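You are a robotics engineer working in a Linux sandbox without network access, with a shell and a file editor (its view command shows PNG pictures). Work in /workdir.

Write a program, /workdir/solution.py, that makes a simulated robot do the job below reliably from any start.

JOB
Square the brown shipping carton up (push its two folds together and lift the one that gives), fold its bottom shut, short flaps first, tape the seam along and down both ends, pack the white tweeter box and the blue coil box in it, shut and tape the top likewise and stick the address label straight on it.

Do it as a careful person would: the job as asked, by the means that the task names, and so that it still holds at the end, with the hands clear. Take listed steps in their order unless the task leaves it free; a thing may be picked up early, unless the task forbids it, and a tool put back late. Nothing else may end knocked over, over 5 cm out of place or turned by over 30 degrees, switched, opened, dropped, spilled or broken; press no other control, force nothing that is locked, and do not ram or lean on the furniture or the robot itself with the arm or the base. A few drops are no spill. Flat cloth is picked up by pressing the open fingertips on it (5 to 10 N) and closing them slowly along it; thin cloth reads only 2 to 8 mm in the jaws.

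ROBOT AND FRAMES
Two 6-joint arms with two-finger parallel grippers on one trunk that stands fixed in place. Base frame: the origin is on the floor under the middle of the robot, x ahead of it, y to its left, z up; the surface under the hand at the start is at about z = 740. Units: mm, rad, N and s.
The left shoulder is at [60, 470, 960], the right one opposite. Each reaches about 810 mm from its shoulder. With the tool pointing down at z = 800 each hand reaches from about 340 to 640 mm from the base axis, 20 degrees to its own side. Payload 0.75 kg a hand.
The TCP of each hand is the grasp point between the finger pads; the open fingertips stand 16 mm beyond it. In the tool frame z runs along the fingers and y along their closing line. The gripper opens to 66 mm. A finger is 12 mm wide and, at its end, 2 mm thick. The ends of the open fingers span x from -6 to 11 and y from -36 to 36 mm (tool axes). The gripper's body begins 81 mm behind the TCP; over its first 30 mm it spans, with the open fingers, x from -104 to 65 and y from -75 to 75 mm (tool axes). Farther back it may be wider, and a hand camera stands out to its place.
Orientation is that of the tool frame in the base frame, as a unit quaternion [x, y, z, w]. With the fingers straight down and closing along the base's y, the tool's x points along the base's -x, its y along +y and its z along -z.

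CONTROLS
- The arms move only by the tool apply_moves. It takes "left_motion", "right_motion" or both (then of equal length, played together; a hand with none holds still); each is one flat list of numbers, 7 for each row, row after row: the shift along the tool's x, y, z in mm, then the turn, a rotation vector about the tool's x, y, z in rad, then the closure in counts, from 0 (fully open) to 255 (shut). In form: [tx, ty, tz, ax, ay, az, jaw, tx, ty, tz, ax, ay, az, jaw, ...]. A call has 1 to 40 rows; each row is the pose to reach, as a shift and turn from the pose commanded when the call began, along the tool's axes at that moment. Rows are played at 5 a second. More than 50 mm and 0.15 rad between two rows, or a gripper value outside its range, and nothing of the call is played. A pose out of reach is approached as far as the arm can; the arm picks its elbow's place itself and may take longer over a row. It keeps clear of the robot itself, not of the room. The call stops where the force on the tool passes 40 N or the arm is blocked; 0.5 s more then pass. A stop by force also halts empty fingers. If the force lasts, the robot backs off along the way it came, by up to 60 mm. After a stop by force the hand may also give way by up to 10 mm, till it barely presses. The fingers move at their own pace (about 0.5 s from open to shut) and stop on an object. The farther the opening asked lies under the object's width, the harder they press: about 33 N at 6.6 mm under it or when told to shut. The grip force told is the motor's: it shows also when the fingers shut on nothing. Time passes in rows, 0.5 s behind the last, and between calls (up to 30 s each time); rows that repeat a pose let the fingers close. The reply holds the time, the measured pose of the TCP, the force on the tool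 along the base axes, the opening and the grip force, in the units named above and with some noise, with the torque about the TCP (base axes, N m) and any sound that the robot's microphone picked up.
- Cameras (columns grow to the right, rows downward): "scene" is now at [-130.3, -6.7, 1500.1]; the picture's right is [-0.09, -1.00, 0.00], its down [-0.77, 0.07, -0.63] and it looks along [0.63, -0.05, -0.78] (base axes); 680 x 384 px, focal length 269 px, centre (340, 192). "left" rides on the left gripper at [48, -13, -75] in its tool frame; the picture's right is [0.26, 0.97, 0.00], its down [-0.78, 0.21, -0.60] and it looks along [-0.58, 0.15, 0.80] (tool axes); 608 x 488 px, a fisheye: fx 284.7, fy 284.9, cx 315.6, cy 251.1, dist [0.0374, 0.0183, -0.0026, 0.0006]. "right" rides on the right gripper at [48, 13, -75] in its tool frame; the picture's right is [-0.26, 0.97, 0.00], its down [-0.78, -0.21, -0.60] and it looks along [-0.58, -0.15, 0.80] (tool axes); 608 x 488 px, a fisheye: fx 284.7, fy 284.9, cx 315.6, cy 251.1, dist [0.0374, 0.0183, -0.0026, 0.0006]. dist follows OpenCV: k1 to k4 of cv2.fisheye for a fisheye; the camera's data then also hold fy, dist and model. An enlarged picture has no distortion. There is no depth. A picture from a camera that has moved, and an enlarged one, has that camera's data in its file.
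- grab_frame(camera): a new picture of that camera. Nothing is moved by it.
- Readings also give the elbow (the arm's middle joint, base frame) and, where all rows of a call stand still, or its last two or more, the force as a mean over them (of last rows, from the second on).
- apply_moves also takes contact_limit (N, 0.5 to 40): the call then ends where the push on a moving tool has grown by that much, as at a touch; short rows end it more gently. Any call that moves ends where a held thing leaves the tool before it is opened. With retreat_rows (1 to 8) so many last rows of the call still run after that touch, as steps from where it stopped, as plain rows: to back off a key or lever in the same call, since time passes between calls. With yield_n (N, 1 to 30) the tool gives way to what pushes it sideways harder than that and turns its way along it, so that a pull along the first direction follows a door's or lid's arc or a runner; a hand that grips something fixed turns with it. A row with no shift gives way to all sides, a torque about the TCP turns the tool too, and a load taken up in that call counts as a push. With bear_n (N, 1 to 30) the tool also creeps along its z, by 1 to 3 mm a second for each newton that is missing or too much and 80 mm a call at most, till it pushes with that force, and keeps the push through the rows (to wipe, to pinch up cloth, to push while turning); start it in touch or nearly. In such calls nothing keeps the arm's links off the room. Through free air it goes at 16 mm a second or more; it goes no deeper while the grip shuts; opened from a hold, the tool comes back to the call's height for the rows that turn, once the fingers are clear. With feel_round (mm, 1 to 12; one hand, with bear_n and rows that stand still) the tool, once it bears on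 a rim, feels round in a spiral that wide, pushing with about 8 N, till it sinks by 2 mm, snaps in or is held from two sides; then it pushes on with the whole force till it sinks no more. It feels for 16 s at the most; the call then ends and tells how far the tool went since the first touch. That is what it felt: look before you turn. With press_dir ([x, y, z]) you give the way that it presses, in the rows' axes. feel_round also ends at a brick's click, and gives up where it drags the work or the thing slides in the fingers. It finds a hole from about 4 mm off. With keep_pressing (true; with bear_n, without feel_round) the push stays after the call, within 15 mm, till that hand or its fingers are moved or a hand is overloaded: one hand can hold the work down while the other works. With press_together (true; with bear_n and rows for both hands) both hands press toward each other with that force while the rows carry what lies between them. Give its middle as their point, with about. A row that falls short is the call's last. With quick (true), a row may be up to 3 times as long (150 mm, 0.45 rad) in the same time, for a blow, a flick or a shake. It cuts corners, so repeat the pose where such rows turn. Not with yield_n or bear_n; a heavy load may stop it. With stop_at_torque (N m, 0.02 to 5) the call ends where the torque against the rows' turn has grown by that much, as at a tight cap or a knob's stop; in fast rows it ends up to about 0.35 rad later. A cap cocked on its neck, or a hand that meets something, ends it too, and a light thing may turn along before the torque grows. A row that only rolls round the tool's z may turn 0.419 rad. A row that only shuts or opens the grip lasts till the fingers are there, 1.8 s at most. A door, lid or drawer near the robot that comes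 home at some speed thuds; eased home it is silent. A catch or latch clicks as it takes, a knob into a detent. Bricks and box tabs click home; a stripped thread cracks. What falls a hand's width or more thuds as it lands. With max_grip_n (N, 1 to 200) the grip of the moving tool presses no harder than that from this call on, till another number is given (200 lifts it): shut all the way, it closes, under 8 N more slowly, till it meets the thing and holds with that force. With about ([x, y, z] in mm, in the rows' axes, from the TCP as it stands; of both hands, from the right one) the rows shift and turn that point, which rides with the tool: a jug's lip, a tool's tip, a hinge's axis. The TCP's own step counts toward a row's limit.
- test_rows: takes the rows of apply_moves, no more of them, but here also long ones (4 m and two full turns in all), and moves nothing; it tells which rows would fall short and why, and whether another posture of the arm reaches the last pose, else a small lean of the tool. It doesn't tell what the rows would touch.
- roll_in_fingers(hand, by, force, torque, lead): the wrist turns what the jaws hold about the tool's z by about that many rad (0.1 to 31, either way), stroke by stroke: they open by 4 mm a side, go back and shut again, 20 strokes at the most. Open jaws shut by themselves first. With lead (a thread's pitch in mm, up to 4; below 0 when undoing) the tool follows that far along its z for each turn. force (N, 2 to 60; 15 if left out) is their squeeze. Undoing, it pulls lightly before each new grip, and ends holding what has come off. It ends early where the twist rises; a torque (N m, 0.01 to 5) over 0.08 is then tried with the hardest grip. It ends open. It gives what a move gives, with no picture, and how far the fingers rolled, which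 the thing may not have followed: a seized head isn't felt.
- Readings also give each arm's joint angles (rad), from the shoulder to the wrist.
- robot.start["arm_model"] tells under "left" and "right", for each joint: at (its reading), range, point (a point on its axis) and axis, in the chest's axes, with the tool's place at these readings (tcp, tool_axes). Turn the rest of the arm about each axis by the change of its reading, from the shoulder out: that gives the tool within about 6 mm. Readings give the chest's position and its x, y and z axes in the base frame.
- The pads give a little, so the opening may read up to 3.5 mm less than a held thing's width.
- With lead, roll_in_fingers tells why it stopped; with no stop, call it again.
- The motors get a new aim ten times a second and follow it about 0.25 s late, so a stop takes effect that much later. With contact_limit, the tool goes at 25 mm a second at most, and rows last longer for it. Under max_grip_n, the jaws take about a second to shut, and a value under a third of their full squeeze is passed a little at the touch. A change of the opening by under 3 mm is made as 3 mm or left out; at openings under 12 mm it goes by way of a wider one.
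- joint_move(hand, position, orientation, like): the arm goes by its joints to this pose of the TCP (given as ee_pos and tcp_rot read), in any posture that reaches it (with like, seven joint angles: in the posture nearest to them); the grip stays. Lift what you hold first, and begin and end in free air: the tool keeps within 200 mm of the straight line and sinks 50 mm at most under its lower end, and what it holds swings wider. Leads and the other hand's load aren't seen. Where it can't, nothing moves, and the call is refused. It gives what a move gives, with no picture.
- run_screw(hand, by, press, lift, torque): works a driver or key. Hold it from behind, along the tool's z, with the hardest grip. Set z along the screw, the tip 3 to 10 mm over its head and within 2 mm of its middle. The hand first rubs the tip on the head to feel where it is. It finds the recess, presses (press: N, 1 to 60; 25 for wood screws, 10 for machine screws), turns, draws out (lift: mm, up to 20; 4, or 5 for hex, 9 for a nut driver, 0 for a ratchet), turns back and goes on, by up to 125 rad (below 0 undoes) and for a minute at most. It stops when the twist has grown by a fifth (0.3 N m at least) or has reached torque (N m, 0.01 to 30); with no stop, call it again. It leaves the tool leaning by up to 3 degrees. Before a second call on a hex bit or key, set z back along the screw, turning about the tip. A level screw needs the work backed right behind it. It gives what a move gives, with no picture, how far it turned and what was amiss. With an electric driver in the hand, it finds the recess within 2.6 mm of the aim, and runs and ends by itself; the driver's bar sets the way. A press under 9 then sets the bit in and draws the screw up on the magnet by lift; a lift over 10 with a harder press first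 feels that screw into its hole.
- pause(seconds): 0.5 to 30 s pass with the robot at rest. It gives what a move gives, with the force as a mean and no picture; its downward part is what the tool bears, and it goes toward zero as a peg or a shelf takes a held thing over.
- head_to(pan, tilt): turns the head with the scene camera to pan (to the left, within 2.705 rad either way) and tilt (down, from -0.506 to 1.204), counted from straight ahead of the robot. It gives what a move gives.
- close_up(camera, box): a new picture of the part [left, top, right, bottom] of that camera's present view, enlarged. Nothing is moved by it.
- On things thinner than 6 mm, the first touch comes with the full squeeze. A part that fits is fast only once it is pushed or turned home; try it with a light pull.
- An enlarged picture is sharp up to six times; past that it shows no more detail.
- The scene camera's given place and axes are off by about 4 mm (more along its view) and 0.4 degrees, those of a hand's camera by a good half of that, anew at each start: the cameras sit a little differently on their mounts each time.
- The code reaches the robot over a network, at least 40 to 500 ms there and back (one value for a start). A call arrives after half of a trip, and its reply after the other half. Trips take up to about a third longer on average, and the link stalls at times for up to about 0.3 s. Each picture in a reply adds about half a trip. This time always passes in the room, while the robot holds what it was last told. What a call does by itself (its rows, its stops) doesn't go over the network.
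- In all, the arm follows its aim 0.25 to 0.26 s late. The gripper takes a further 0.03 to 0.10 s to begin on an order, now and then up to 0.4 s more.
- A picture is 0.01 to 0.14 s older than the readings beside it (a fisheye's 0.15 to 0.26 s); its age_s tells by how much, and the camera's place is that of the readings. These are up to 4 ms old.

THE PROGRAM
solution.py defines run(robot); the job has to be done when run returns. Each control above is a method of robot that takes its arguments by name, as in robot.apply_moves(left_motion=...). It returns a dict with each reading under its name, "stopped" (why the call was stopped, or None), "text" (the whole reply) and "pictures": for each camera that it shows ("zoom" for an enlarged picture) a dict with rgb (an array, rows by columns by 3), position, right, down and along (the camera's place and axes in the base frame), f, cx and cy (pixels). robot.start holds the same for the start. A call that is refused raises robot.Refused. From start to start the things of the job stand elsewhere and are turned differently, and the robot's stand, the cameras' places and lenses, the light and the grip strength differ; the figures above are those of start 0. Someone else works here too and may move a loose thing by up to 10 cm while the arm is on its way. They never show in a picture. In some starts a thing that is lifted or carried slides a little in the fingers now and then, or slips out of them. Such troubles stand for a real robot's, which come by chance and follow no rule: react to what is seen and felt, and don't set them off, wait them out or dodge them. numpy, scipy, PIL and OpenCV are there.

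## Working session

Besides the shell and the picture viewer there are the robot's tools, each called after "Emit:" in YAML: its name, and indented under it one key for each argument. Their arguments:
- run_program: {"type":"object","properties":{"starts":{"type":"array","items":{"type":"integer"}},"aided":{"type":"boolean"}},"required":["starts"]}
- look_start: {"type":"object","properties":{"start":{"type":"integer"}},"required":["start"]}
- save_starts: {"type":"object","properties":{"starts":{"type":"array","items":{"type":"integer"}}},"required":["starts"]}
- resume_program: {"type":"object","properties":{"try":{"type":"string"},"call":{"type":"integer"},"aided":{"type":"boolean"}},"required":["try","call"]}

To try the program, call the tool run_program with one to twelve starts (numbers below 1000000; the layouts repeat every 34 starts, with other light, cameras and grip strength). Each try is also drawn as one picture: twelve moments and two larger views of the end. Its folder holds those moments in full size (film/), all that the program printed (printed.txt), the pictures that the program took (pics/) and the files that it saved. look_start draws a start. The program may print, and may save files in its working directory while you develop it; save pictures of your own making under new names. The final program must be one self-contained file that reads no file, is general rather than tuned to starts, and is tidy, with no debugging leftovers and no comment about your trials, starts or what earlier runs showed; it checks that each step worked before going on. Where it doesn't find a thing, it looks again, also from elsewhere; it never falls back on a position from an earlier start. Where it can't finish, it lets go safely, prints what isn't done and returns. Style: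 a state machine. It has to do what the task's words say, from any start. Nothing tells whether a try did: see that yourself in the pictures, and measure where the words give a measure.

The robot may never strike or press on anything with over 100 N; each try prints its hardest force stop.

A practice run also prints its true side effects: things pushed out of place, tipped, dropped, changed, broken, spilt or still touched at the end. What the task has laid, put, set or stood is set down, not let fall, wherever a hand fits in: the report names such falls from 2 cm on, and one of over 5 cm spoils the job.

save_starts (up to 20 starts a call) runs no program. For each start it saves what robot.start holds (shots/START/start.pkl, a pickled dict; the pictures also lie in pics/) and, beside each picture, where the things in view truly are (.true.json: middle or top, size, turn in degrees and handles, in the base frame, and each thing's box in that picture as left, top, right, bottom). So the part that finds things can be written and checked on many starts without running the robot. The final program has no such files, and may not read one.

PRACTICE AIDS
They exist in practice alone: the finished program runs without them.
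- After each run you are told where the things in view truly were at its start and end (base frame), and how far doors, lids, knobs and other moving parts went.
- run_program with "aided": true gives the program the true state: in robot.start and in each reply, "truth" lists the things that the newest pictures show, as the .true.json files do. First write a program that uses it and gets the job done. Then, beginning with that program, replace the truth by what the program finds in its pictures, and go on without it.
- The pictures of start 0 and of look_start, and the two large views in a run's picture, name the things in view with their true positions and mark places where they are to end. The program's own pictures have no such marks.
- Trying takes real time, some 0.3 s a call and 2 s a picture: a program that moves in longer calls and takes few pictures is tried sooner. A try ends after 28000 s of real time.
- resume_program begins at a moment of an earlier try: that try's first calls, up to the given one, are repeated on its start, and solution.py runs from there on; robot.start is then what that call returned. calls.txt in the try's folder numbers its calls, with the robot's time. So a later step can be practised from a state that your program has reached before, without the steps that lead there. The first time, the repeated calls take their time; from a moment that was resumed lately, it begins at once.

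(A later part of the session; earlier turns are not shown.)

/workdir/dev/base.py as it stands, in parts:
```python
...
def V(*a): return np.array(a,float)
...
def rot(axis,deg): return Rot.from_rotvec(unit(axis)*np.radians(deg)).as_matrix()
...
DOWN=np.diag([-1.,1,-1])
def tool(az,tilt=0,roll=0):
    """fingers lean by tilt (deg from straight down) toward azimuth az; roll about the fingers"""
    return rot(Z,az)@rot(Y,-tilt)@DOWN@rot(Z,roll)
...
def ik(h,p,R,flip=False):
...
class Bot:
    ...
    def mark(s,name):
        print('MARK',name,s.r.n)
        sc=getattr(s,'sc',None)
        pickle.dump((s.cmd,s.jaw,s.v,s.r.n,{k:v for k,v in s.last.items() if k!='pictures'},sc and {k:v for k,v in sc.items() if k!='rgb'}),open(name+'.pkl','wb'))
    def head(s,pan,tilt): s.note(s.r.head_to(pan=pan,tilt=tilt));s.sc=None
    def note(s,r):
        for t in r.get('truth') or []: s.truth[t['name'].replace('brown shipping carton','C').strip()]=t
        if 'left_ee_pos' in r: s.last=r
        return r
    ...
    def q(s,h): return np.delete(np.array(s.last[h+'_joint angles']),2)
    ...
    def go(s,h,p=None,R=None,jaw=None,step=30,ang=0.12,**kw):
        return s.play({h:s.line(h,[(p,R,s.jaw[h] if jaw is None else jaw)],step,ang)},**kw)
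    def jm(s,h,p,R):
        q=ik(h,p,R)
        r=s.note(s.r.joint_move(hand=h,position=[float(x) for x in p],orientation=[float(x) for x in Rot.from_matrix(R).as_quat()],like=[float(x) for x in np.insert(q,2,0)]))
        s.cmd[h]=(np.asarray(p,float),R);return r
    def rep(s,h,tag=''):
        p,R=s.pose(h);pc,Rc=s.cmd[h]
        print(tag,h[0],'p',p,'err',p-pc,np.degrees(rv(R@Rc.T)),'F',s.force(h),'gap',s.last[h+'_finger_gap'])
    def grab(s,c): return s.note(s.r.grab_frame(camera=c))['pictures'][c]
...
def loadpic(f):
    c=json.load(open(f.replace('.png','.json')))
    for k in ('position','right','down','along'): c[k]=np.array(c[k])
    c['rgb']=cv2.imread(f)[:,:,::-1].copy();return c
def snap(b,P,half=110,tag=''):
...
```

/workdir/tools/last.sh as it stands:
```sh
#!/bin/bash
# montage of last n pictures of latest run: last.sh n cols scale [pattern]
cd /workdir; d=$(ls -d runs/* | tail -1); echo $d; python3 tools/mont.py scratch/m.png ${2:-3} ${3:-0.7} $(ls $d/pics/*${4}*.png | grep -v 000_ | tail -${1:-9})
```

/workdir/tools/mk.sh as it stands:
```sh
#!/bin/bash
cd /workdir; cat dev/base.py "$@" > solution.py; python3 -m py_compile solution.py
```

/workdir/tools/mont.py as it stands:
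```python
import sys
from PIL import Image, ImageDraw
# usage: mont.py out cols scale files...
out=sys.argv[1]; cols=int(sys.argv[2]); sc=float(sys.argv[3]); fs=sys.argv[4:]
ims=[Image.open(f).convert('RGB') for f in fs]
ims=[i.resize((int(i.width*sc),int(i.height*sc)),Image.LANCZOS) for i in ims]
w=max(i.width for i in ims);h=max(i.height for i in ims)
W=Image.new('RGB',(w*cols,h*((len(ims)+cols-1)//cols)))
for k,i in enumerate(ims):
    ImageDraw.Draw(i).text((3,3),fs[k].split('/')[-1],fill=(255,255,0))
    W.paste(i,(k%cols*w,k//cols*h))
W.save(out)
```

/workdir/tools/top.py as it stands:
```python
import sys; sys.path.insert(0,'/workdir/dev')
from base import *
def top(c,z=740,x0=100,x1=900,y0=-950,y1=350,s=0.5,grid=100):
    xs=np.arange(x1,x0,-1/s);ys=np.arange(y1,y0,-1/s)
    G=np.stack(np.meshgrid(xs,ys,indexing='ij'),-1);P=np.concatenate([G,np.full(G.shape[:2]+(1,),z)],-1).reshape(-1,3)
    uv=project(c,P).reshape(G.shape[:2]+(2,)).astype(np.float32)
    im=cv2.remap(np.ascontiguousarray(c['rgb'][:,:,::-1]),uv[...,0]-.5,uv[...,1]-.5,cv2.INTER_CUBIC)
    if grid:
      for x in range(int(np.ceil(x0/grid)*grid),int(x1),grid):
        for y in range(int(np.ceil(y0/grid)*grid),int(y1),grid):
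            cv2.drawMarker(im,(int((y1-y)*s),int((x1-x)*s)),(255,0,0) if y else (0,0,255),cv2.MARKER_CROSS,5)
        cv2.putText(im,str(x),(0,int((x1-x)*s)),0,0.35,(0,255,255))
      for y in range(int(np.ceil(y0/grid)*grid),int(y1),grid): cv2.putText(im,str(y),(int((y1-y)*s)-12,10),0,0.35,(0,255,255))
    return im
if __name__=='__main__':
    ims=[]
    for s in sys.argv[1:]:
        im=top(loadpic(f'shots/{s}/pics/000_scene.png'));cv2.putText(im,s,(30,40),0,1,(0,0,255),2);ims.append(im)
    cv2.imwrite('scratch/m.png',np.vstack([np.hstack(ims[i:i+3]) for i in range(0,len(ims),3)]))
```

Emit:
resume_program:
  try: "006_start27"
  call: 26
  aided: true

```text
start 27: the program ran to its end; ended at 43 s after 13 calls; force stops 2, the hardest at 40 N; side effects: none; picture: runs/007_start27/film.png
truly, at the start (base frame, mm): brown shipping carton middle [383.0, -249.0, 742.0], turned -73.0 degrees; white tweeter box middle [339.0, 22.0, 769.0], turned 93.0 degrees; brown shipping carton inside top [340.0, -262.0, 818.0], turned -73.0 degrees; blue coil box middle [330.0, 111.0, 765.0], turned 97.0 degrees; address label middle [507.0, 14.0, 815.0], turned -123.0 degrees; orange parts tray middle [335.0, 66.0, 746.0], turned 95.0 degrees; label feeder middle [529.0, -1.0, 777.0], turned -123.0 degrees; brown shipping carton back wall middle [427.0, -392.0, 751.0], turned to 178.0 degrees (shut 90.0, open 0.0); brown shipping carton back top flap middle [512.0, -365.0, 751.0], turned to 0.0 degrees (shut 90.0, open 0.0); brown shipping carton back bottom flap middle [343.0, -418.0, 751.0], turned to 0.0 degrees (shut 90.0, open 0.0); brown shipping carton left top flap middle [453.0, -190.0, 748.0], turned to 0.0 degrees (shut 90.0, open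 0.0); brown shipping carton left wall middle [372.0, -215.0, 748.0], turned to 2.0 degrees (shut 90.0, open 0.0); brown shipping carton front top flap middle [467.0, -222.0, 742.0], turned to 0.0 degrees (shut 90.0, open 0.0); brown shipping carton front bottom flap middle [298.0, -275.0, 742.0], turned to 0.0 degrees (shut 90.0, open 0.0); red tape gun middle [460.0, -595.0, 769.0], turned 10.0 degrees; brown shipping carton left bottom flap middle [291.0, -241.0, 748.0], turned to 0.0 degrees (shut 90.0, open 0.0)
truly, at the end (base frame, mm): brown shipping carton middle [379.0, -248.0, 742.0], turned -76.0 degrees; white tweeter box middle [339.0, 22.0, 769.0], turned 93.0 degrees; brown shipping carton inside top [336.0, -259.0, 818.0], turned -76.0 degrees; blue coil box middle [330.0, 111.0, 765.0], turned 97.0 degrees; address label middle [507.0, 14.0, 815.0], turned -123.0 degrees; brown shipping carton left wall middle [368.0, -205.0, 779.0], turned to 26.6 degrees (shut 90.0, open 0.0); brown shipping carton left bottom flap middle [286.0, -226.0, 779.0], turned to -0.0 degrees (shut 90.0, open 0.0); brown shipping carton left top flap middle [451.0, -184.0, 779.0], turned to 0.0 degrees (shut 90.0, open 0.0); brown shipping carton front bottom flap middle [293.0, -270.0, 742.0], turned to 0.8 degrees (shut 90.0, open 0.0); brown shipping carton back wall middle [412.0, -378.0, 813.0], turned to 153.4 degrees (shut 90.0, open 0.0); orange parts tray middle [335.0, 66.0, 746.0], turned 95.0 degrees; brown shipping carton front top flap middle [465.0, -226.0, 743.0], turned to 1.2 degrees (shut 90.0, open 0.0); brown shipping carton back top flap middle [498.0, -356.0, 813.0], turned to 0.0 degrees (shut 90.0, open 0.0); brown shipping carton back bottom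 flap middle [326.0, -399.0, 813.0], turned to 0.0 degrees (shut 90.0, open 0.0); brown shipping carton right bottom flap middle [340.0, -441.0, 776.0], turned to -0.0 degrees (shut 90.0, open 0.0); label feeder middle [529.0, -1.0, 777.0], turned -123.0 degrees
truly, parts that move: brown shipping carton back wall turns from 90 (shut) to 0 (open) degrees: 178 at the start, 103.4 to 178 on the way, 153.4 at the end; brown shipping carton back top flap turns from 90 (shut) to 0 (open) degrees: 0 at the start, 0 to 0 on the way, 0 at the end; brown shipping carton back bottom flap turns from 90 (shut) to 0 (open) degrees: 0 at the start, 0 to 0 on the way, 0 at the end; brown shipping carton left top flap turns from 90 (shut) to 0 (open) degrees: 0 at the start, 0 to 0 on the way, 0 at the end; brown shipping carton left wall turns from 90 (shut) to 0 (open) degrees: 2 at the start, 2 to 76.6 on the way, 26.6 at the end; brown shipping carton front top flap turns from 90 (shut) to 0 (open) degrees: 0 at the start, 0 to 1.2 on the way, 1.2 at the end; brown shipping carton front bottom flap turns from 90 (shut) to 0 (open) degrees: 0 at the start, 0 to 0.8 on the way, 0.8 at the end; brown shipping carton left bottom flap turns from 90 (shut) to 0 (open) degrees: 0 at the start, 0 to 0 on the way, -0 at the end
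 r p [ 426.5 -400.8  901.4] err [-1.4  1.6 -0.3] [ 0.3  0.2 -0. ] F [ 0.6 -0.3  1.3] gap 0.0
SNAP 10 bb=-0 bt=-0 bw=109 fb=0 ft=0 lb=-0 lt=-0 lw=71 rb=-0 C ([380.0, -243.0, 746.0], -74.0, 1) I ([338.0, -254.0, 824.0], -74.0)
 r p [ 428.4 -410.   901.3] err [-2.4  1.9 -0.4] [0.3 0.3 0.1] F [0.8 0.7 1.8] gap 0.0
SNAP 20 bb=-0 bt=-0 bw=114 fb=0 ft=0 lb=-0 lt=-0 lw=66 rb=-0 C ([379.0, -243.0, 748.0], -74.0, 2) I ([337.0, -253.0, 826.0], -74.0)
 r p [ 430.7 -424.3  901.5] err [-4.5  2.  -0.2] [ 0.4  0.3 -0. ] F [-8.5 -1.8 -0.6] gap 0.0
SNAP 35 bb=-0 bt=-0 bw=123 fb=0 ft=0 lb=-0 lt=-0 lw=57 rb=-0 C ([379.0, -243.0, 752.0], -75.0, 4) I ([336.0, -250.0, 829.0], -75.0)
 r p [ 434.6 -437.4  902.2] err [-5.   3.2  0.5] [0.6 0.2 0.1] F [-15.4  -0.3  -0.2] gap 0.0
SNAP 50 bb=0 bt=0 bw=153 fb=1 ft=1 lb=-0 lt=0 lw=27 rb=-0 C ([379.0, -248.0, 742.0], -76.0, 0) I ([336.0, -259.0, 818.0], -76.0)
SNAP 50 bb=0 bt=0 bw=153 fb=1 ft=1 lb=-0 lt=0 lw=27 rb=-0 C ([379.0, -248.0, 742.0], -76.0, 0) I ([336.0, -259.0, 818.0], -76.0)
SNAP 50 bb=0 bt=0 bw=153 fb=1 ft=1 lb=-0 lt=0 lw=27 rb=-0 C ([379.0, -248.0, 742.0], -76.0, 0) I ([336.0, -259.0, 818.0], -76.0)
```

```bash
cd /workdir
python3 - <<'E'
import sys; sys.path.insert(0,'/workdir/tools')
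from top import *
ims=[]
for f,z in (('runs/003_start0/pics/005_zoom.png',794),('runs/004_start0/pics/023_zoom.png',794),('runs/004_start0/pics/002_right.png',794),('runs/004_start0/pics/008_right.png',794)):
    ims.append(top(loadpic(f),z,260,620,-760,-560,2.4,50))
cv2.imwrite('scratch/m.png',np.hstack(ims))
E
```

```text
(no output)
```

View /workdir/scratch/m.png

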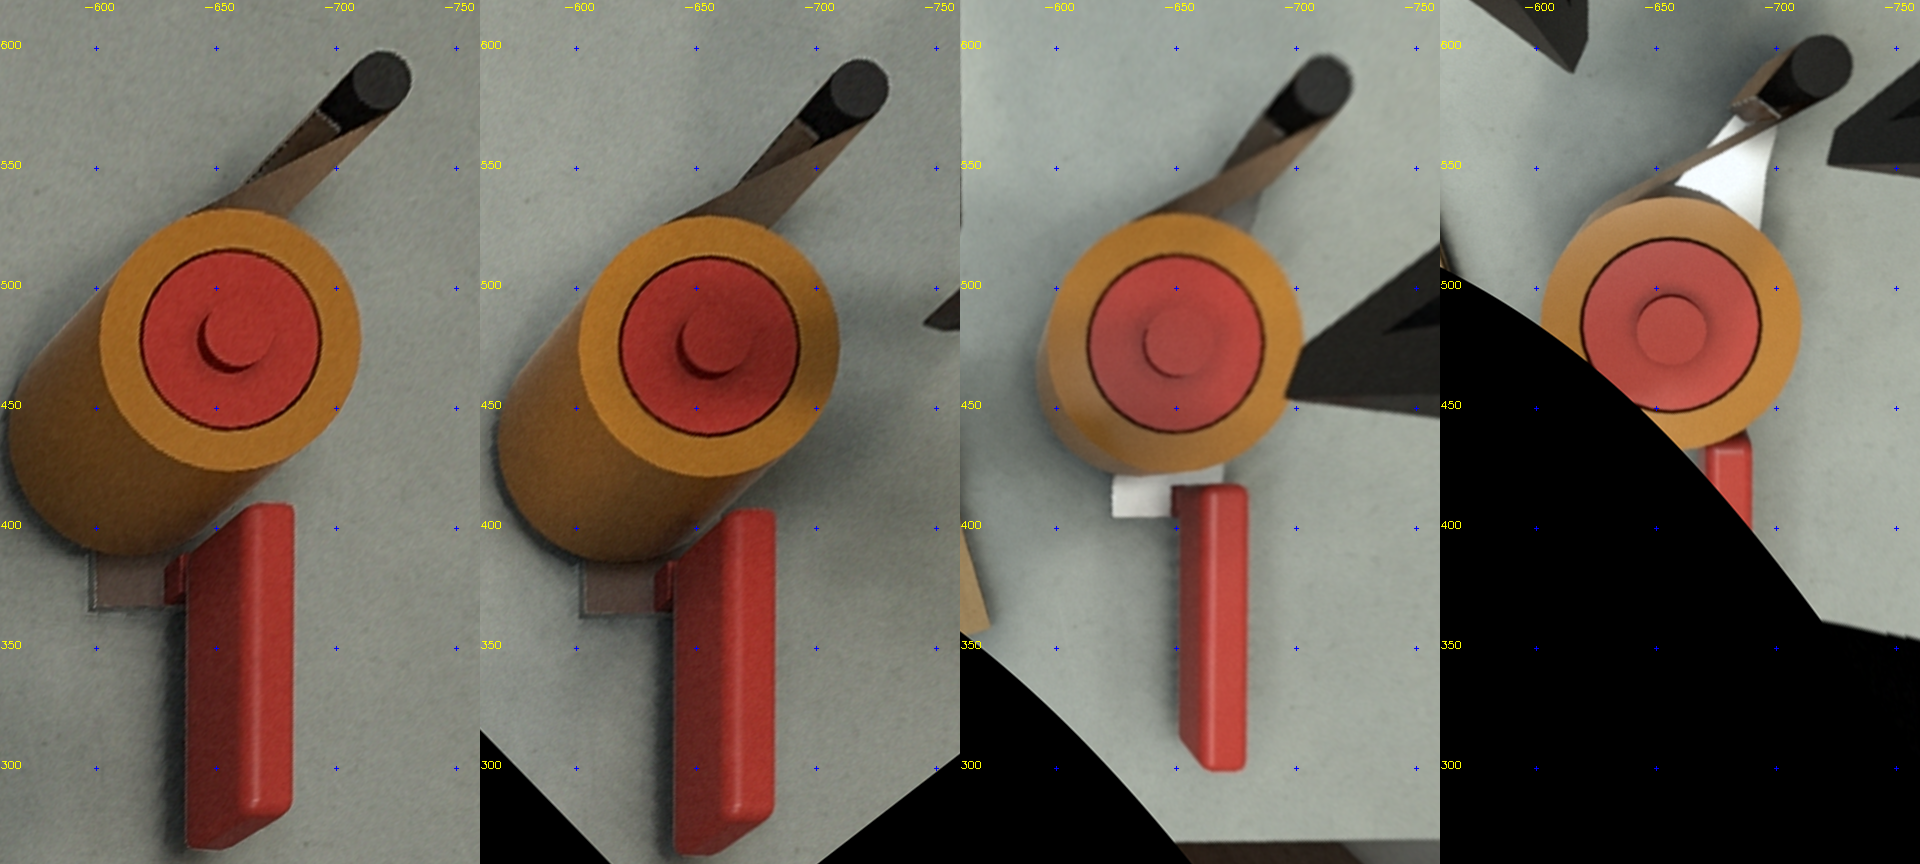

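```bash
cd /workdir
cat > dev/e4.py <<'E'
def run(robot):
    b=Bot(robot);L,R='left','right'
    g=b.truth['red tape gun'];G=rot(Z,g['yaw']);O=V(*g['centre'])+G@V(141.5,-50.5,0)
    b.head(-0.6,0.8)
    b.jm(L,V(300,350,1050),tool(-20,0))
    grip=V(-195,33.5,0);Rt=G@DOWN;p=O+G@grip
    b.jm(R,p+Z*120,Rt);b.rep(R);b.grab(R)
    b.go(R,p+Z*2,step=15);b.rep(R);b.grab(R)
    b.go(R,jaw=255);b.go(R);b.rep(R);print(b.last['right_grasp_force']);b.grab(R)
    b.go(R,p+Z*40,step=8);b.rep(R);snap(b,O-X*140,100);print(b.truth.get('red tape gun'));b.grab(R)
    b.go(R,p+Z*200,step=20);b.rep(R);snap(b,O-X*140+Z*200,100);print(b.truth.get('red tape gun'));b.grab(R)
    b.mark('held')
    def gun(O,G): return O+G@grip,G@DOWN
    phi=16;e=rot(Z,phi)@X;Gu=np.stack([-Z,np.cross(e,Z),-e],1)
    p,Rr=gun(V(450,-480,850),Gu)
    for f in (0,1): print(ik(R,p,Rr,f)*57.3)
    r=b.note(b.r.joint_move(hand=R,position=list(p),orientation=list(Rot.from_matrix(Rr).as_quat())));b.cmd[R]=(p,Rr)
    print(b.q(R)*57.3);b.rep(R);snap(b,V(450,-480,930),120);print(b.truth.get('red tape gun'));b.grab(R)
    b.mark('up')
E
tools/mk.sh dev/e4.py
```

```text
(no output)
```

Emit:
run_program:
  starts: [0]
  aided: true

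```text
start 0: the program ran to its end; ended at 19 s after 19 calls; force stops 0; side effects: ship gun is still touched; picture: runs/008_start0/film.png
truly, at the start (base frame, mm): brown shipping carton middle [392.0, -290.0, 742.0], turned -74.0 degrees; white tweeter box middle [376.0, -77.0, 769.0], turned 86.0 degrees; brown shipping carton inside top [350.0, -303.0, 818.0], turned -74.0 degrees; blue coil box middle [380.0, 13.0, 765.0], turned 90.0 degrees; address label middle [518.0, 11.0, 815.0], turned -98.0 degrees; orange parts tray middle [378.0, -32.0, 746.0], turned 88.0 degrees; brown shipping carton back bottom flap middle [348.0, -459.0, 751.0], turned to 0.0 degrees (shut 90.0, open 0.0); brown shipping carton back wall middle [434.0, -434.0, 751.0], turned to 178.0 degrees (shut 90.0, open 0.0); label feeder middle [544.0, 8.0, 777.0], turned -98.0 degrees; brown shipping carton left wall middle [383.0, -257.0, 748.0], turned to 2.0 degrees (shut 90.0, open 0.0); brown shipping carton left bottom flap middle [301.0, -280.0, 748.0], turned to 0.0 degrees (shut 90.0, open 0.0); brown shipping carton back top flap middle [519.0, -410.0, 751.0], turned to 0.0 degrees (shut 90.0, open 0.0); brown shipping carton front bottom flap middle [307.0, -315.0, 742.0], turned to 0.0 degrees (shut 90.0, open 0.0); brown shipping carton left top flap middle [464.0, -233.0, 748.0], turned to 0.0 degrees (shut 90.0, open 0.0); brown shipping carton front top flap middle [478.0, -266.0, 742.0], turned to 0.0 degrees (shut 90.0, open 0.0); red tape gun middle [435.0, -660.0, 769.0], turned 0.0 degrees
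truly, at the end (base frame, mm): brown shipping carton middle [392.0, -290.0, 742.0], turned -74.0 degrees; white tweeter box middle [376.0, -77.0, 769.0], turned 86.0 degrees; brown shipping carton inside top [350.0, -303.0, 818.0], turned -74.0 degrees; blue coil box middle [380.0, 13.0, 765.0], turned 90.0 degrees; address label middle [518.0, 11.0, 815.0], turned -98.0 degrees; red tape gun middle [506.0, -510.0, 984.0], turned 21.0 degrees; brown shipping carton back wall middle [434.0, -434.0, 751.0], turned to 178.0 degrees (shut 90.0, open 0.0); brown shipping carton back top flap middle [519.0, -410.0, 751.0], turned to 0.0 degrees (shut 90.0, open 0.0); brown shipping carton back bottom flap middle [348.0, -459.0, 751.0], turned to 0.0 degrees (shut 90.0, open 0.0); brown shipping carton front top flap middle [478.0, -266.0, 742.0], turned to 0.0 degrees (shut 90.0, open 0.0); brown shipping carton front bottom flap middle [307.0, -315.0, 742.0], turned to 0.0 degrees (shut 90.0, open 0.0); brown shipping carton left wall middle [383.0, -257.0, 748.0], turned to 2.0 degrees (shut 90.0, open 0.0); brown shipping carton left top flap middle [464.0, -233.0, 748.0], turned to 0.0 degrees (shut 90.0, open 0.0); brown shipping carton left bottom flap middle [301.0, -280.0, 748.0], turned to 0.0 degrees (shut 90.0, open 0.0); carton leaflet middle [767.0, -308.0, 873.0], turned -83.0 degrees
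truly, parts that move: brown shipping carton back bottom flap turns from 90 (shut) to 0 (open) degrees: 0 at the start, 0 to 0 on the way, 0 at the end; brown shipping carton back wall turns from 90 (shut) to 0 (open) degrees: 178 at the start, 178 to 178 on the way, 178 at the end; brown shipping carton left wall turns from 90 (shut) to 0 (open) degrees: 2 at the start, 2 to 2 on the way, 2 at the end; brown shipping carton left bottom flap turns from 90 (shut) to 0 (open) degrees: 0 at the start, 0 to 0 on the way, 0 at the end; brown shipping carton back top flap turns from 90 (shut) to 0 (open) degrees: 0 at the start, 0 to 0 on the way, 0 at the end; brown shipping carton front bottom flap turns from 90 (shut) to 0 (open) degrees: 0 at the start, 0 to 0 on the way, 0 at the end; brown shipping carton left top flap turns from 90 (shut) to 0 (open) degrees: 0 at the start, 0 to 0 on the way, 0 at the end; brown shipping carton front top flap turns from 90 (shut) to 0 (open) degrees: 0 at the start, 0 to 0 on the way, 0 at the end
 r p [ 382.1 -675.9  889.1] err [0.6 1.1 0.1] [ 0.1  0.2 -0.1] F [ 3.  -2.3  5.7] gap 65.9
 r p [ 382.2 -677.5  771.8] err [ 0.7 -0.5  0.8] [0.2 0.2 0. ] F [ 5.  -1.8  5.8] gap 65.9
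 r p [ 381.6 -677.7  770.5] err [ 0.1 -0.7 -0.5] [ 0.1  0.1 -0.1] F [ 6.4 -2.8 11.5] gap 21.6
33.3
 r p [ 372.7 -671.5  788.8] err [ -8.8   5.5 -20.2] [ 1.6  2.4 -0.1] F [  4.1  -2.8 -13. ] gap 21.6
SNAP  bb=0 bt=0 bw=178 fb=0 ft=0 lb=0 lt=0 lw=2 rb=-0 rw=2 C ([392.0, -290.0, 742.0], -74.0, 0) I ([350.0, -303.0, 818.0], -74.0)
{'name': 'red tape gun', 'centre': [426.0, -651.0, 783.0], 'size': [307.0, 125.0, 58.0], 'yaw': 0.0, 'tilt': 5, 'foot_top_z': [739.0, 826.0], 'handles': [[333.0, -669.0, 790.0]]}
 r p [ 377.  -674.6  945. ] err [ -4.5   2.4 -24. ] [1.8 2.7 0. ] F [  0.1  -1.3 -13.6] gap 21.6
SNAP  bb=0 bt=0 bw=178 fb=0 lb=0 rb=-0 C ([392.0, -290.0, 742.0], -74.0, 0) I ([350.0, -303.0, 818.0], -74.0)
{'name': 'red tape gun', 'centre': [422.0, -654.0, 905.0], 'size': [307.0, 125.0, 58.0], 'yaw': 1.0, 'tilt': 41, 'foot_top_z': [780.0, 1029.0], 'handles': [[351.0, -672.0, 965.0]]}
MARK held 16
[-25.1  -6.6 143.7 130.   59.2  31.4]
[ -25.1   -6.6  143.7  -50.   -59.2 -148.6]
[-25.3  -4.5 143.6 128.9  58.6  32.1]
 r p [ 461.5 -513.4 1028.7] err [  2.3  -1.2 -16.3] [0.7 2.7 0.3] F [11.5 -5.4 -7.8] gap 21.6
SNAP  bb=0 bt=0 bw=178 fb=0 ft=0 lb=0 lt=0 lw=2 rb=-0 rw=2 C ([392.0, -290.0, 742.0], -74.0, 0) I ([350.0, -303.0, 818.0], -74.0)
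{'name': 'red tape gun', 'centre': [506.0, -510.0, 984.0], 'size': [307.0, 125.0, 58.0], 'yaw': 21.0, 'tilt': 125, 'foot_top_z': [840.0, 1128.0], 'handles': [[450.0, -512.0, 1061.0]]}
MARK up 19
```

```bash
cd /workdir; tools/last.sh 9 3 0.7
```

```text
runs/008_start0
```

View /workdir/scratch/m.png

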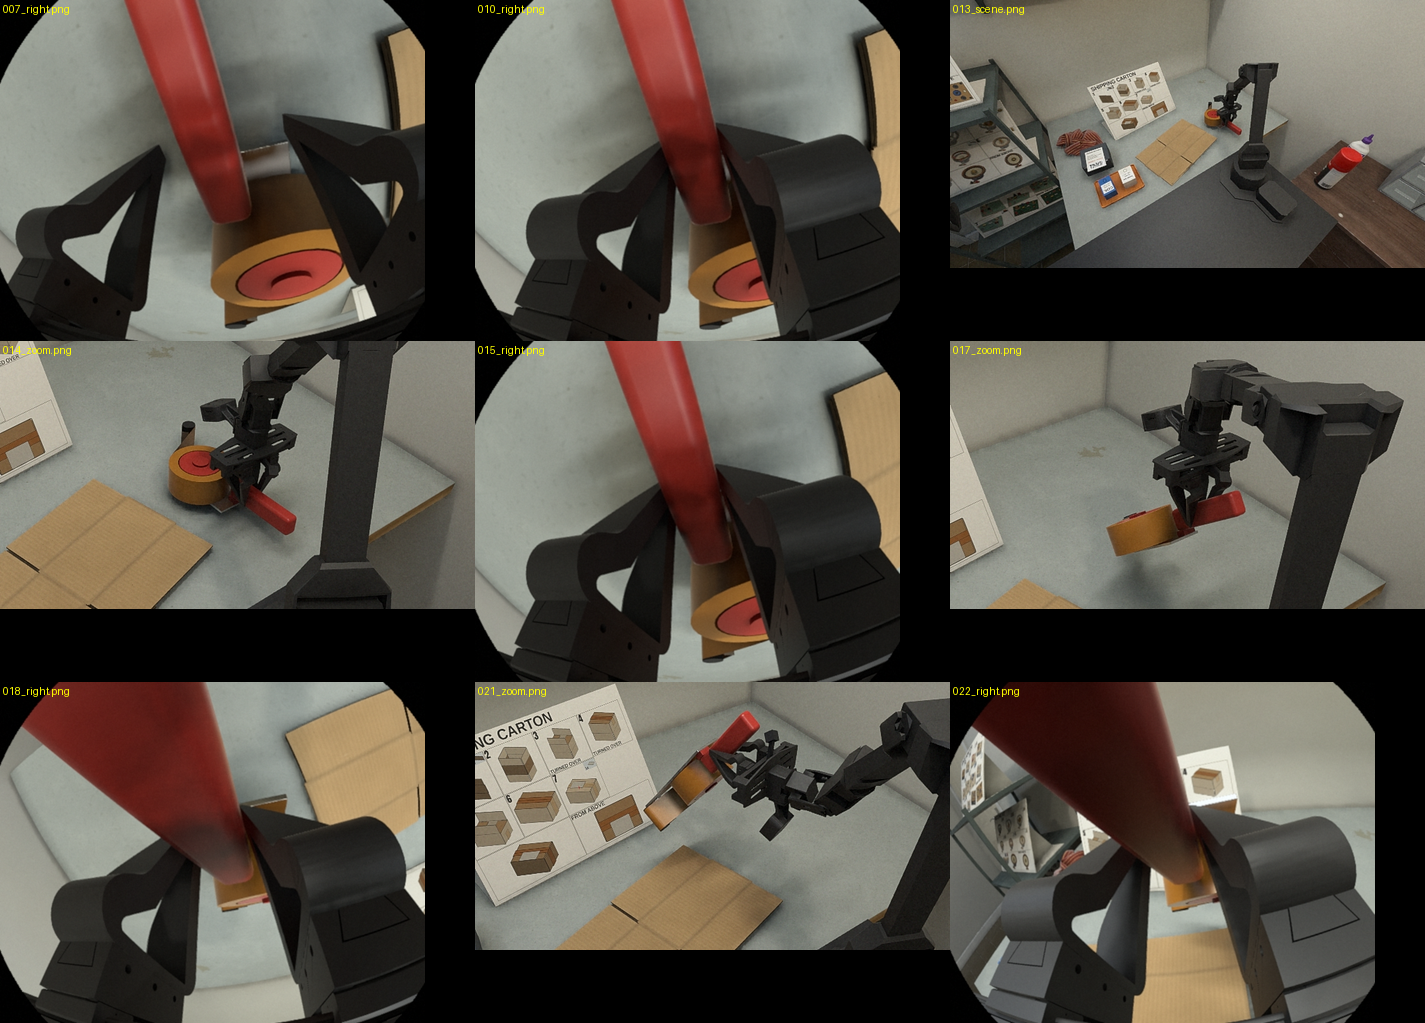

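```bash
cd /workdir; cat >> dev/base.py <<'E'
def gunpose(b):
    g=b.truth.get('red tape gun')
    return g and (g['centre'],g['yaw'],g['tilt'],g['foot_top_z'],g.get('handles'))
E
cat > dev/e5.py <<'E'
def run(robot):
    b=Bot(robot,'008_start0/up');L,R='left','right'
    phi=16;e=rot(Z,phi)@X;t=rot(Z,phi)@Y
    p,Rr=b.cmd[R];Rr=rot(t,33)@Rr
    b.go(R,p+Z*10,Rr);b.rep(R);snap(b,V(450,-480,900),120);print(gunpose(b))
    p=b.cmd[R][0]+V(0,20,0)
    for z in (990,975,965,955,945):
        p[2]=z;b.go(R,p.copy(),step=8);b.rep(R);snap(b,V(450,-480,800),80);print(gunpose(b))
    b.mark('down')
    for d in (15,30,60,100,140):
        b.go(R,p+t*d,step=6);b.rep(R);snap(b,V(430,-420,800),80);print(gunpose(b))
    b.mark('rolled')
E
tools/mk.sh dev/e5.py
```

```text
(no output)
```

Emit:
resume_program:
  try: "008_start0"
  call: 19
  aided: true

```text
start 0: the program ran to its end; ended at 37 s after 22 calls; force stops 0; side effects: ship gun is still touched; picture: runs/009_start0/film.png
truly, at the start (base frame, mm): brown shipping carton middle [392.0, -290.0, 742.0], turned -74.0 degrees; white tweeter box middle [376.0, -77.0, 769.0], turned 86.0 degrees; brown shipping carton inside top [350.0, -303.0, 818.0], turned -74.0 degrees; blue coil box middle [380.0, 13.0, 765.0], turned 90.0 degrees; address label middle [518.0, 11.0, 815.0], turned -98.0 degrees; orange parts tray middle [378.0, -32.0, 746.0], turned 88.0 degrees; brown shipping carton back bottom flap middle [348.0, -459.0, 751.0], turned to 0.0 degrees (shut 90.0, open 0.0); brown shipping carton back wall middle [434.0, -434.0, 751.0], turned to 178.0 degrees (shut 90.0, open 0.0); label feeder middle [544.0, 8.0, 777.0], turned -98.0 degrees; brown shipping carton left wall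 middle [383.0, -257.0, 748.0], turned to 2.0 degrees (shut 90.0, open 0.0); brown shipping carton left bottom flap middle [301.0, -280.0, 748.0], turned to 0.0 degrees (shut 90.0, open 0.0); brown shipping carton back top flap middle [519.0, -410.0, 751.0], turned to 0.0 degrees (shut 90.0, open 0.0); brown shipping carton front bottom flap middle [307.0, -315.0, 742.0], turned to 0.0 degrees (shut 90.0, open 0.0); brown shipping carton left top flap middle [464.0, -233.0, 748.0], turned to 0.0 degrees (shut 90.0, open 0.0); brown shipping carton front top flap middle [478.0, -266.0, 742.0], turned to 0.0 degrees (shut 90.0, open 0.0); red tape gun middle [435.0, -660.0, 769.0], turned 0.0 degrees
truly, at the end (base frame, mm): brown shipping carton middle [392.0, -290.0, 742.0], turned -74.0 degrees; white tweeter box middle [376.0, -77.0, 769.0], turned 86.0 degrees; brown shipping carton inside top [350.0, -302.0, 818.0], turned -74.0 degrees; blue coil box middle [380.0, 13.0, 765.0], turned 90.0 degrees; address label middle [518.0, 11.0, 815.0], turned -98.0 degrees; red tape gun middle [442.0, -371.0, 899.0], turned 105.0 degrees; brown shipping carton back wall middle [434.0, -434.0, 751.0], turned to 178.0 degrees (shut 90.0, open 0.0); brown shipping carton back top flap middle [519.0, -410.0, 751.0], turned to 0.0 degrees (shut 90.0, open 0.0); brown shipping carton front top flap middle [478.0, -266.0, 742.0], turned to 0.0 degrees (shut 90.0, open 0.0); brown shipping carton left wall middle [383.0, -256.0, 748.0], turned to 2.0 degrees (shut 90.0, open 0.0); brown shipping carton back bottom flap middle [348.0, -459.0, 751.0], turned to 0.0 degrees (shut 90.0, open 0.0); brown shipping carton left top flap middle [464.0, -233.0, 748.0], turned to 0.0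 degrees (shut 90.0, open 0.0); brown shipping carton front bottom flap middle [307.0, -315.0, 742.0], turned to -0.0 degrees (shut 90.0, open 0.0); brown shipping carton left bottom flap middle [301.0, -280.0, 748.0], turned to 0.0 degrees (shut 90.0, open 0.0); carton leaflet middle [767.0, -308.0, 873.0], turned -83.0 degrees; orange parts tray middle [378.0, -32.0, 746.0], turned 88.0 degrees
truly, parts that move: brown shipping carton back bottom flap turns from 90 (shut) to 0 (open) degrees: 0 at the start, 0 to 0 on the way, 0 at the end; brown shipping carton back wall turns from 90 (shut) to 0 (open) degrees: 178 at the start, 178 to 178 on the way, 178 at the end; brown shipping carton left wall turns from 90 (shut) to 0 (open) degrees: 2 at the start, 2 to 2 on the way, 2 at the end; brown shipping carton left bottom flap turns from 90 (shut) to 0 (open) degrees: 0 at the start, 0 to 0 on the way, 0 at the end; brown shipping carton back top flap turns from 90 (shut) to 0 (open) degrees: 0 at the start, 0 to 0 on the way, 0 at the end; brown shipping carton front bottom flap turns from 90 (shut) to 0 (open) degrees: 0 at the start, 0 to 0 on the way, -0 at the end; brown shipping carton left top flap turns from 90 (shut) to 0 (open) degrees: 0 at the start, 0 to 0 on the way, 0 at the end; brown shipping carton front top flap turns from 90 (shut) to 0 (open) degrees: 0 at the start, 0 to 0 on the way, 0 at the end
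 -290.0, 742.0], -74.0, 0) I ([350.0, -303.0, 818.0], -74.0)
([474.0, -498.0, 912.0], 41.0, 93, [755.0, 1068.0], [[464.0, -485.0, 1005.0]])
 r p [ 458.8 -493.   962.8] err [-0.4 -0.8 -2.2] [ 0.1  0.5 -0.3] F [ 1.2 -1.7  4.6] gap 21.6
SNAP  bb=0 bt=0 bw=178 fb=0 ft=0 lb=0 lt=0 lw=2 C ([392.0, -290.0, 746.0], -74.0, 2) I ([350.0, -305.0, 822.0], -74.0)
([475.0, -498.0, 903.0], 40.0, 94, [747.0, 1060.0], [[465.0, -485.0, 997.0]])
 r p [ 461.5 -494.   961.6] err [ 2.3 -1.8  6.6] [ 0.5 -0.6 -1. ] F [ 3.2 -0.4 11.1] gap 21.6
SNAP  bb=0 bt=0 bw=178 fb=0 ft=0 lb=0 lt=0 lw=2 C ([392.0, -290.0, 746.0], -74.0, 2) I ([350.0, -305.0, 822.0], -74.0)
([478.0, -498.0, 903.0], 44.0, 94, [746.0, 1060.0], [[468.0, -487.0, 997.0]])
 r p [ 463.9 -494.6  960.3] err [ 4.7 -2.4 15.3] [ 1.  -1.9 -1.4] F [ 3.2 -0.7 17.8] gap 21.6
SNAP  bb=0 bt=0 bw=178 fb=0 ft=0 lb=0 lt=0 lw=2 C ([392.0, -290.0, 746.0], -74.0, 2) I ([350.0, -305.0, 822.0], -74.0)
([479.0, -499.0, 902.0], 54.0, 93, [745.0, 1060.0], [[471.0, -488.0, 996.0]])
MARK down 31
 r p [ 462.1 -482.5  958.8] err [ 7.  -4.7 13.8] [ 2.1 -1.8 -1.8] F [12.1 -7.2 13.5] gap 21.6
SNAP  bb=0 bt=0 bw=178 fb=0 ft=0 lb=0 lt=0 lw=2 C ([392.0, -290.0, 746.0], -74.0, 2) I ([350.0, -305.0, 822.0], -74.0)
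([476.0, -485.0, 901.0], 79.0, 92, [743.0, 1060.0], [[470.0, -475.0, 996.0]])
 r p [ 457.9 -466.8  956.9] err [ 6.9 -3.4 11.9] [ 2.3 -1.5 -1.8] F [ 9.6 -5.8 12.4] gap 22.0
SNAP  bb=0 bt=0 bw=178 fb=0 ft=0 lb=0 lt=0 lw=2 C ([392.0, -290.0, 746.0], -74.0, 2) I ([350.0, -305.0, 822.0], -74.0)
([470.0, -470.0, 900.0], 106.0, 90, [742.0, 1059.0], [[467.0, -461.0, 995.0]])
 r p [ 449.  -436.4  955.7] err [ 6.3 -1.9 10.7] [ 2.9 -1.3 -2. ] F [11.4 -4.3 10.2] gap 22.0
SNAP  bb=0 bt=0 bw=178 fb=-0 ft=0 lb=0 lt=0 lw=2 C ([392.0, -290.0, 742.0], -74.0, 0) I ([350.0, -303.0, 819.0], -74.0)
([461.0, -438.0, 899.0], 105.0, 90, [740.0, 1059.0], [[459.0, -432.0, 994.0]])
 r p [ 438.2 -396.5  954.4] err [ 6.5 -0.4  9.4] [ 2.6 -1.1 -1.6] F [11.5 -1.2  9. ] gap 22.3
SNAP  bb=0 bt=0 bw=178 fb=-0 ft=0 lb=0 lt=0 lw=2 C ([392.0, -290.0, 742.0], -74.0, 0) I ([350.0, -303.0, 818.0], -74.0)
([451.0, -400.0, 900.0], 105.0, 90, [740.0, 1059.0], [[449.0, -393.0, 994.0]])
 r p [ 428.6 -366.7  953.4] err [ 8.  -9.1  8.4] [ 2.8 -0.8 -1.4] F [7.8 0.1 8.5] gap 22.3
SNAP  bb=0 bt=0 bw=178 fb=-0 ft=0 lb=0 lt=0 lw=2 C ([392.0, -290.0, 742.0], -74.0, 0) I ([350.0, -302.0, 818.0], -74.0)
([442.0, -371.0, 899.0], 105.0, 90, [739.0, 1059.0], [[441.0, -365.0, 994.0]])
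MARK rolled 41
```

```bash
cd /workdir; tools/last.sh 9 3 0.7
```

```text
runs/009_start0
```

View /workdir/scratch/m.png

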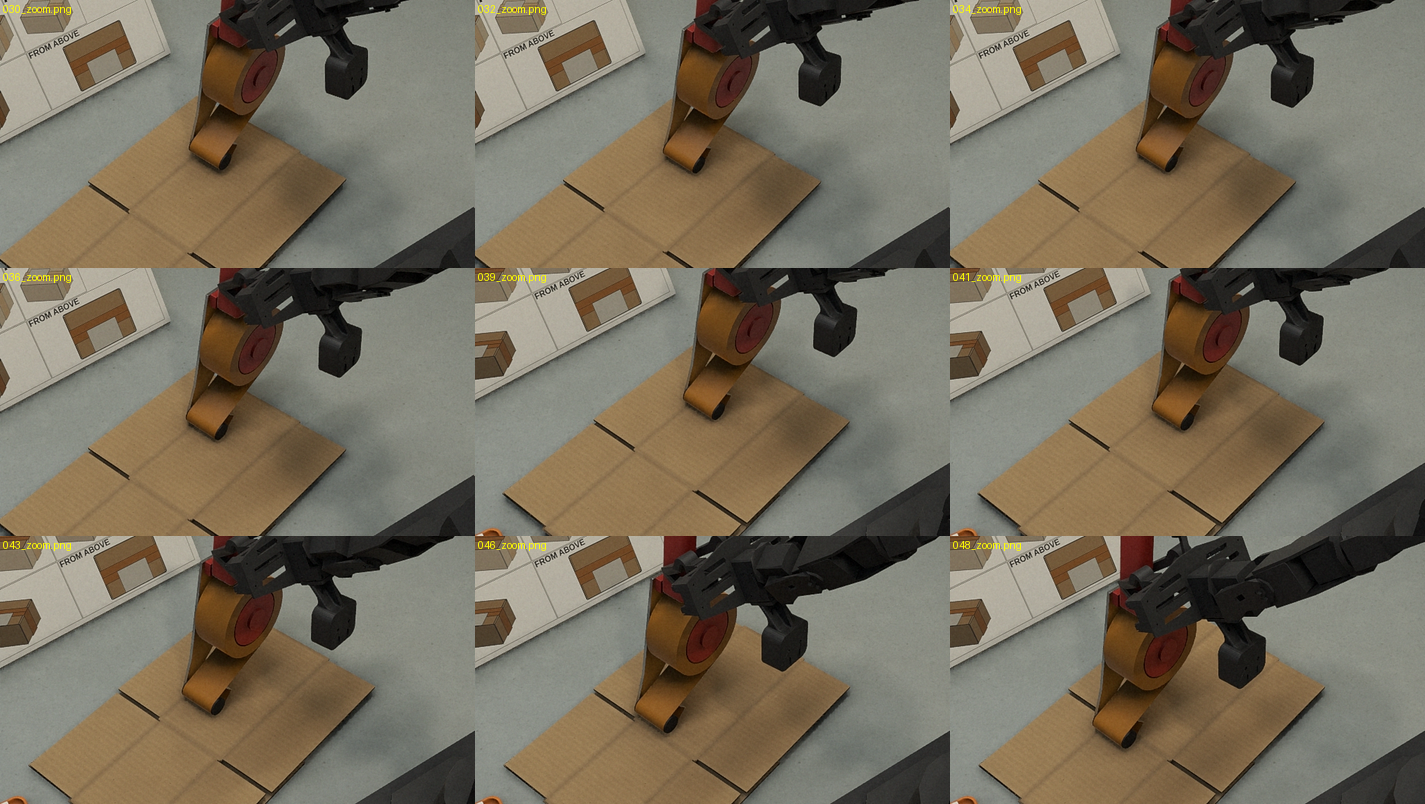

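View /workdir/runs/009_start0/pics/048_zoom.png

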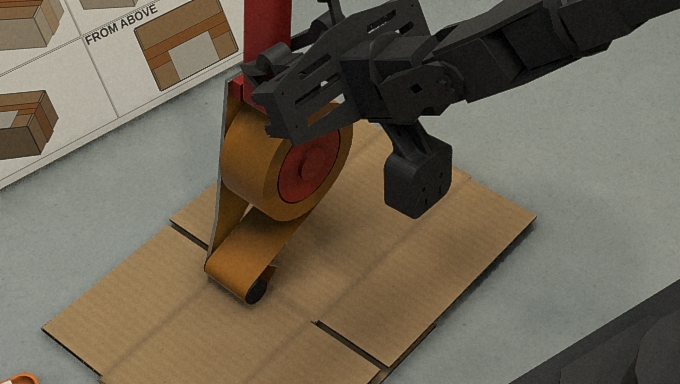

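```bash
cd /workdir
python3 - <<'E'
import sys; sys.path.insert(0,'/workdir/tools')
from top import *
ims=[]
for s in range(34):
    im=top(loadpic(f'shots/{s}/pics/000_scene.png'),740,150,750,-450,250,0.45);cv2.putText(im,str(s),(30,40),0,1,(0,0,255),2);ims.append(im)
ims+= [ims[0]*0]*2
cv2.imwrite('scratch/m.png',np.vstack([np.hstack(ims[i:i+6]) for i in range(0,len(ims),6)]))
E
```

```text
(no output)
```

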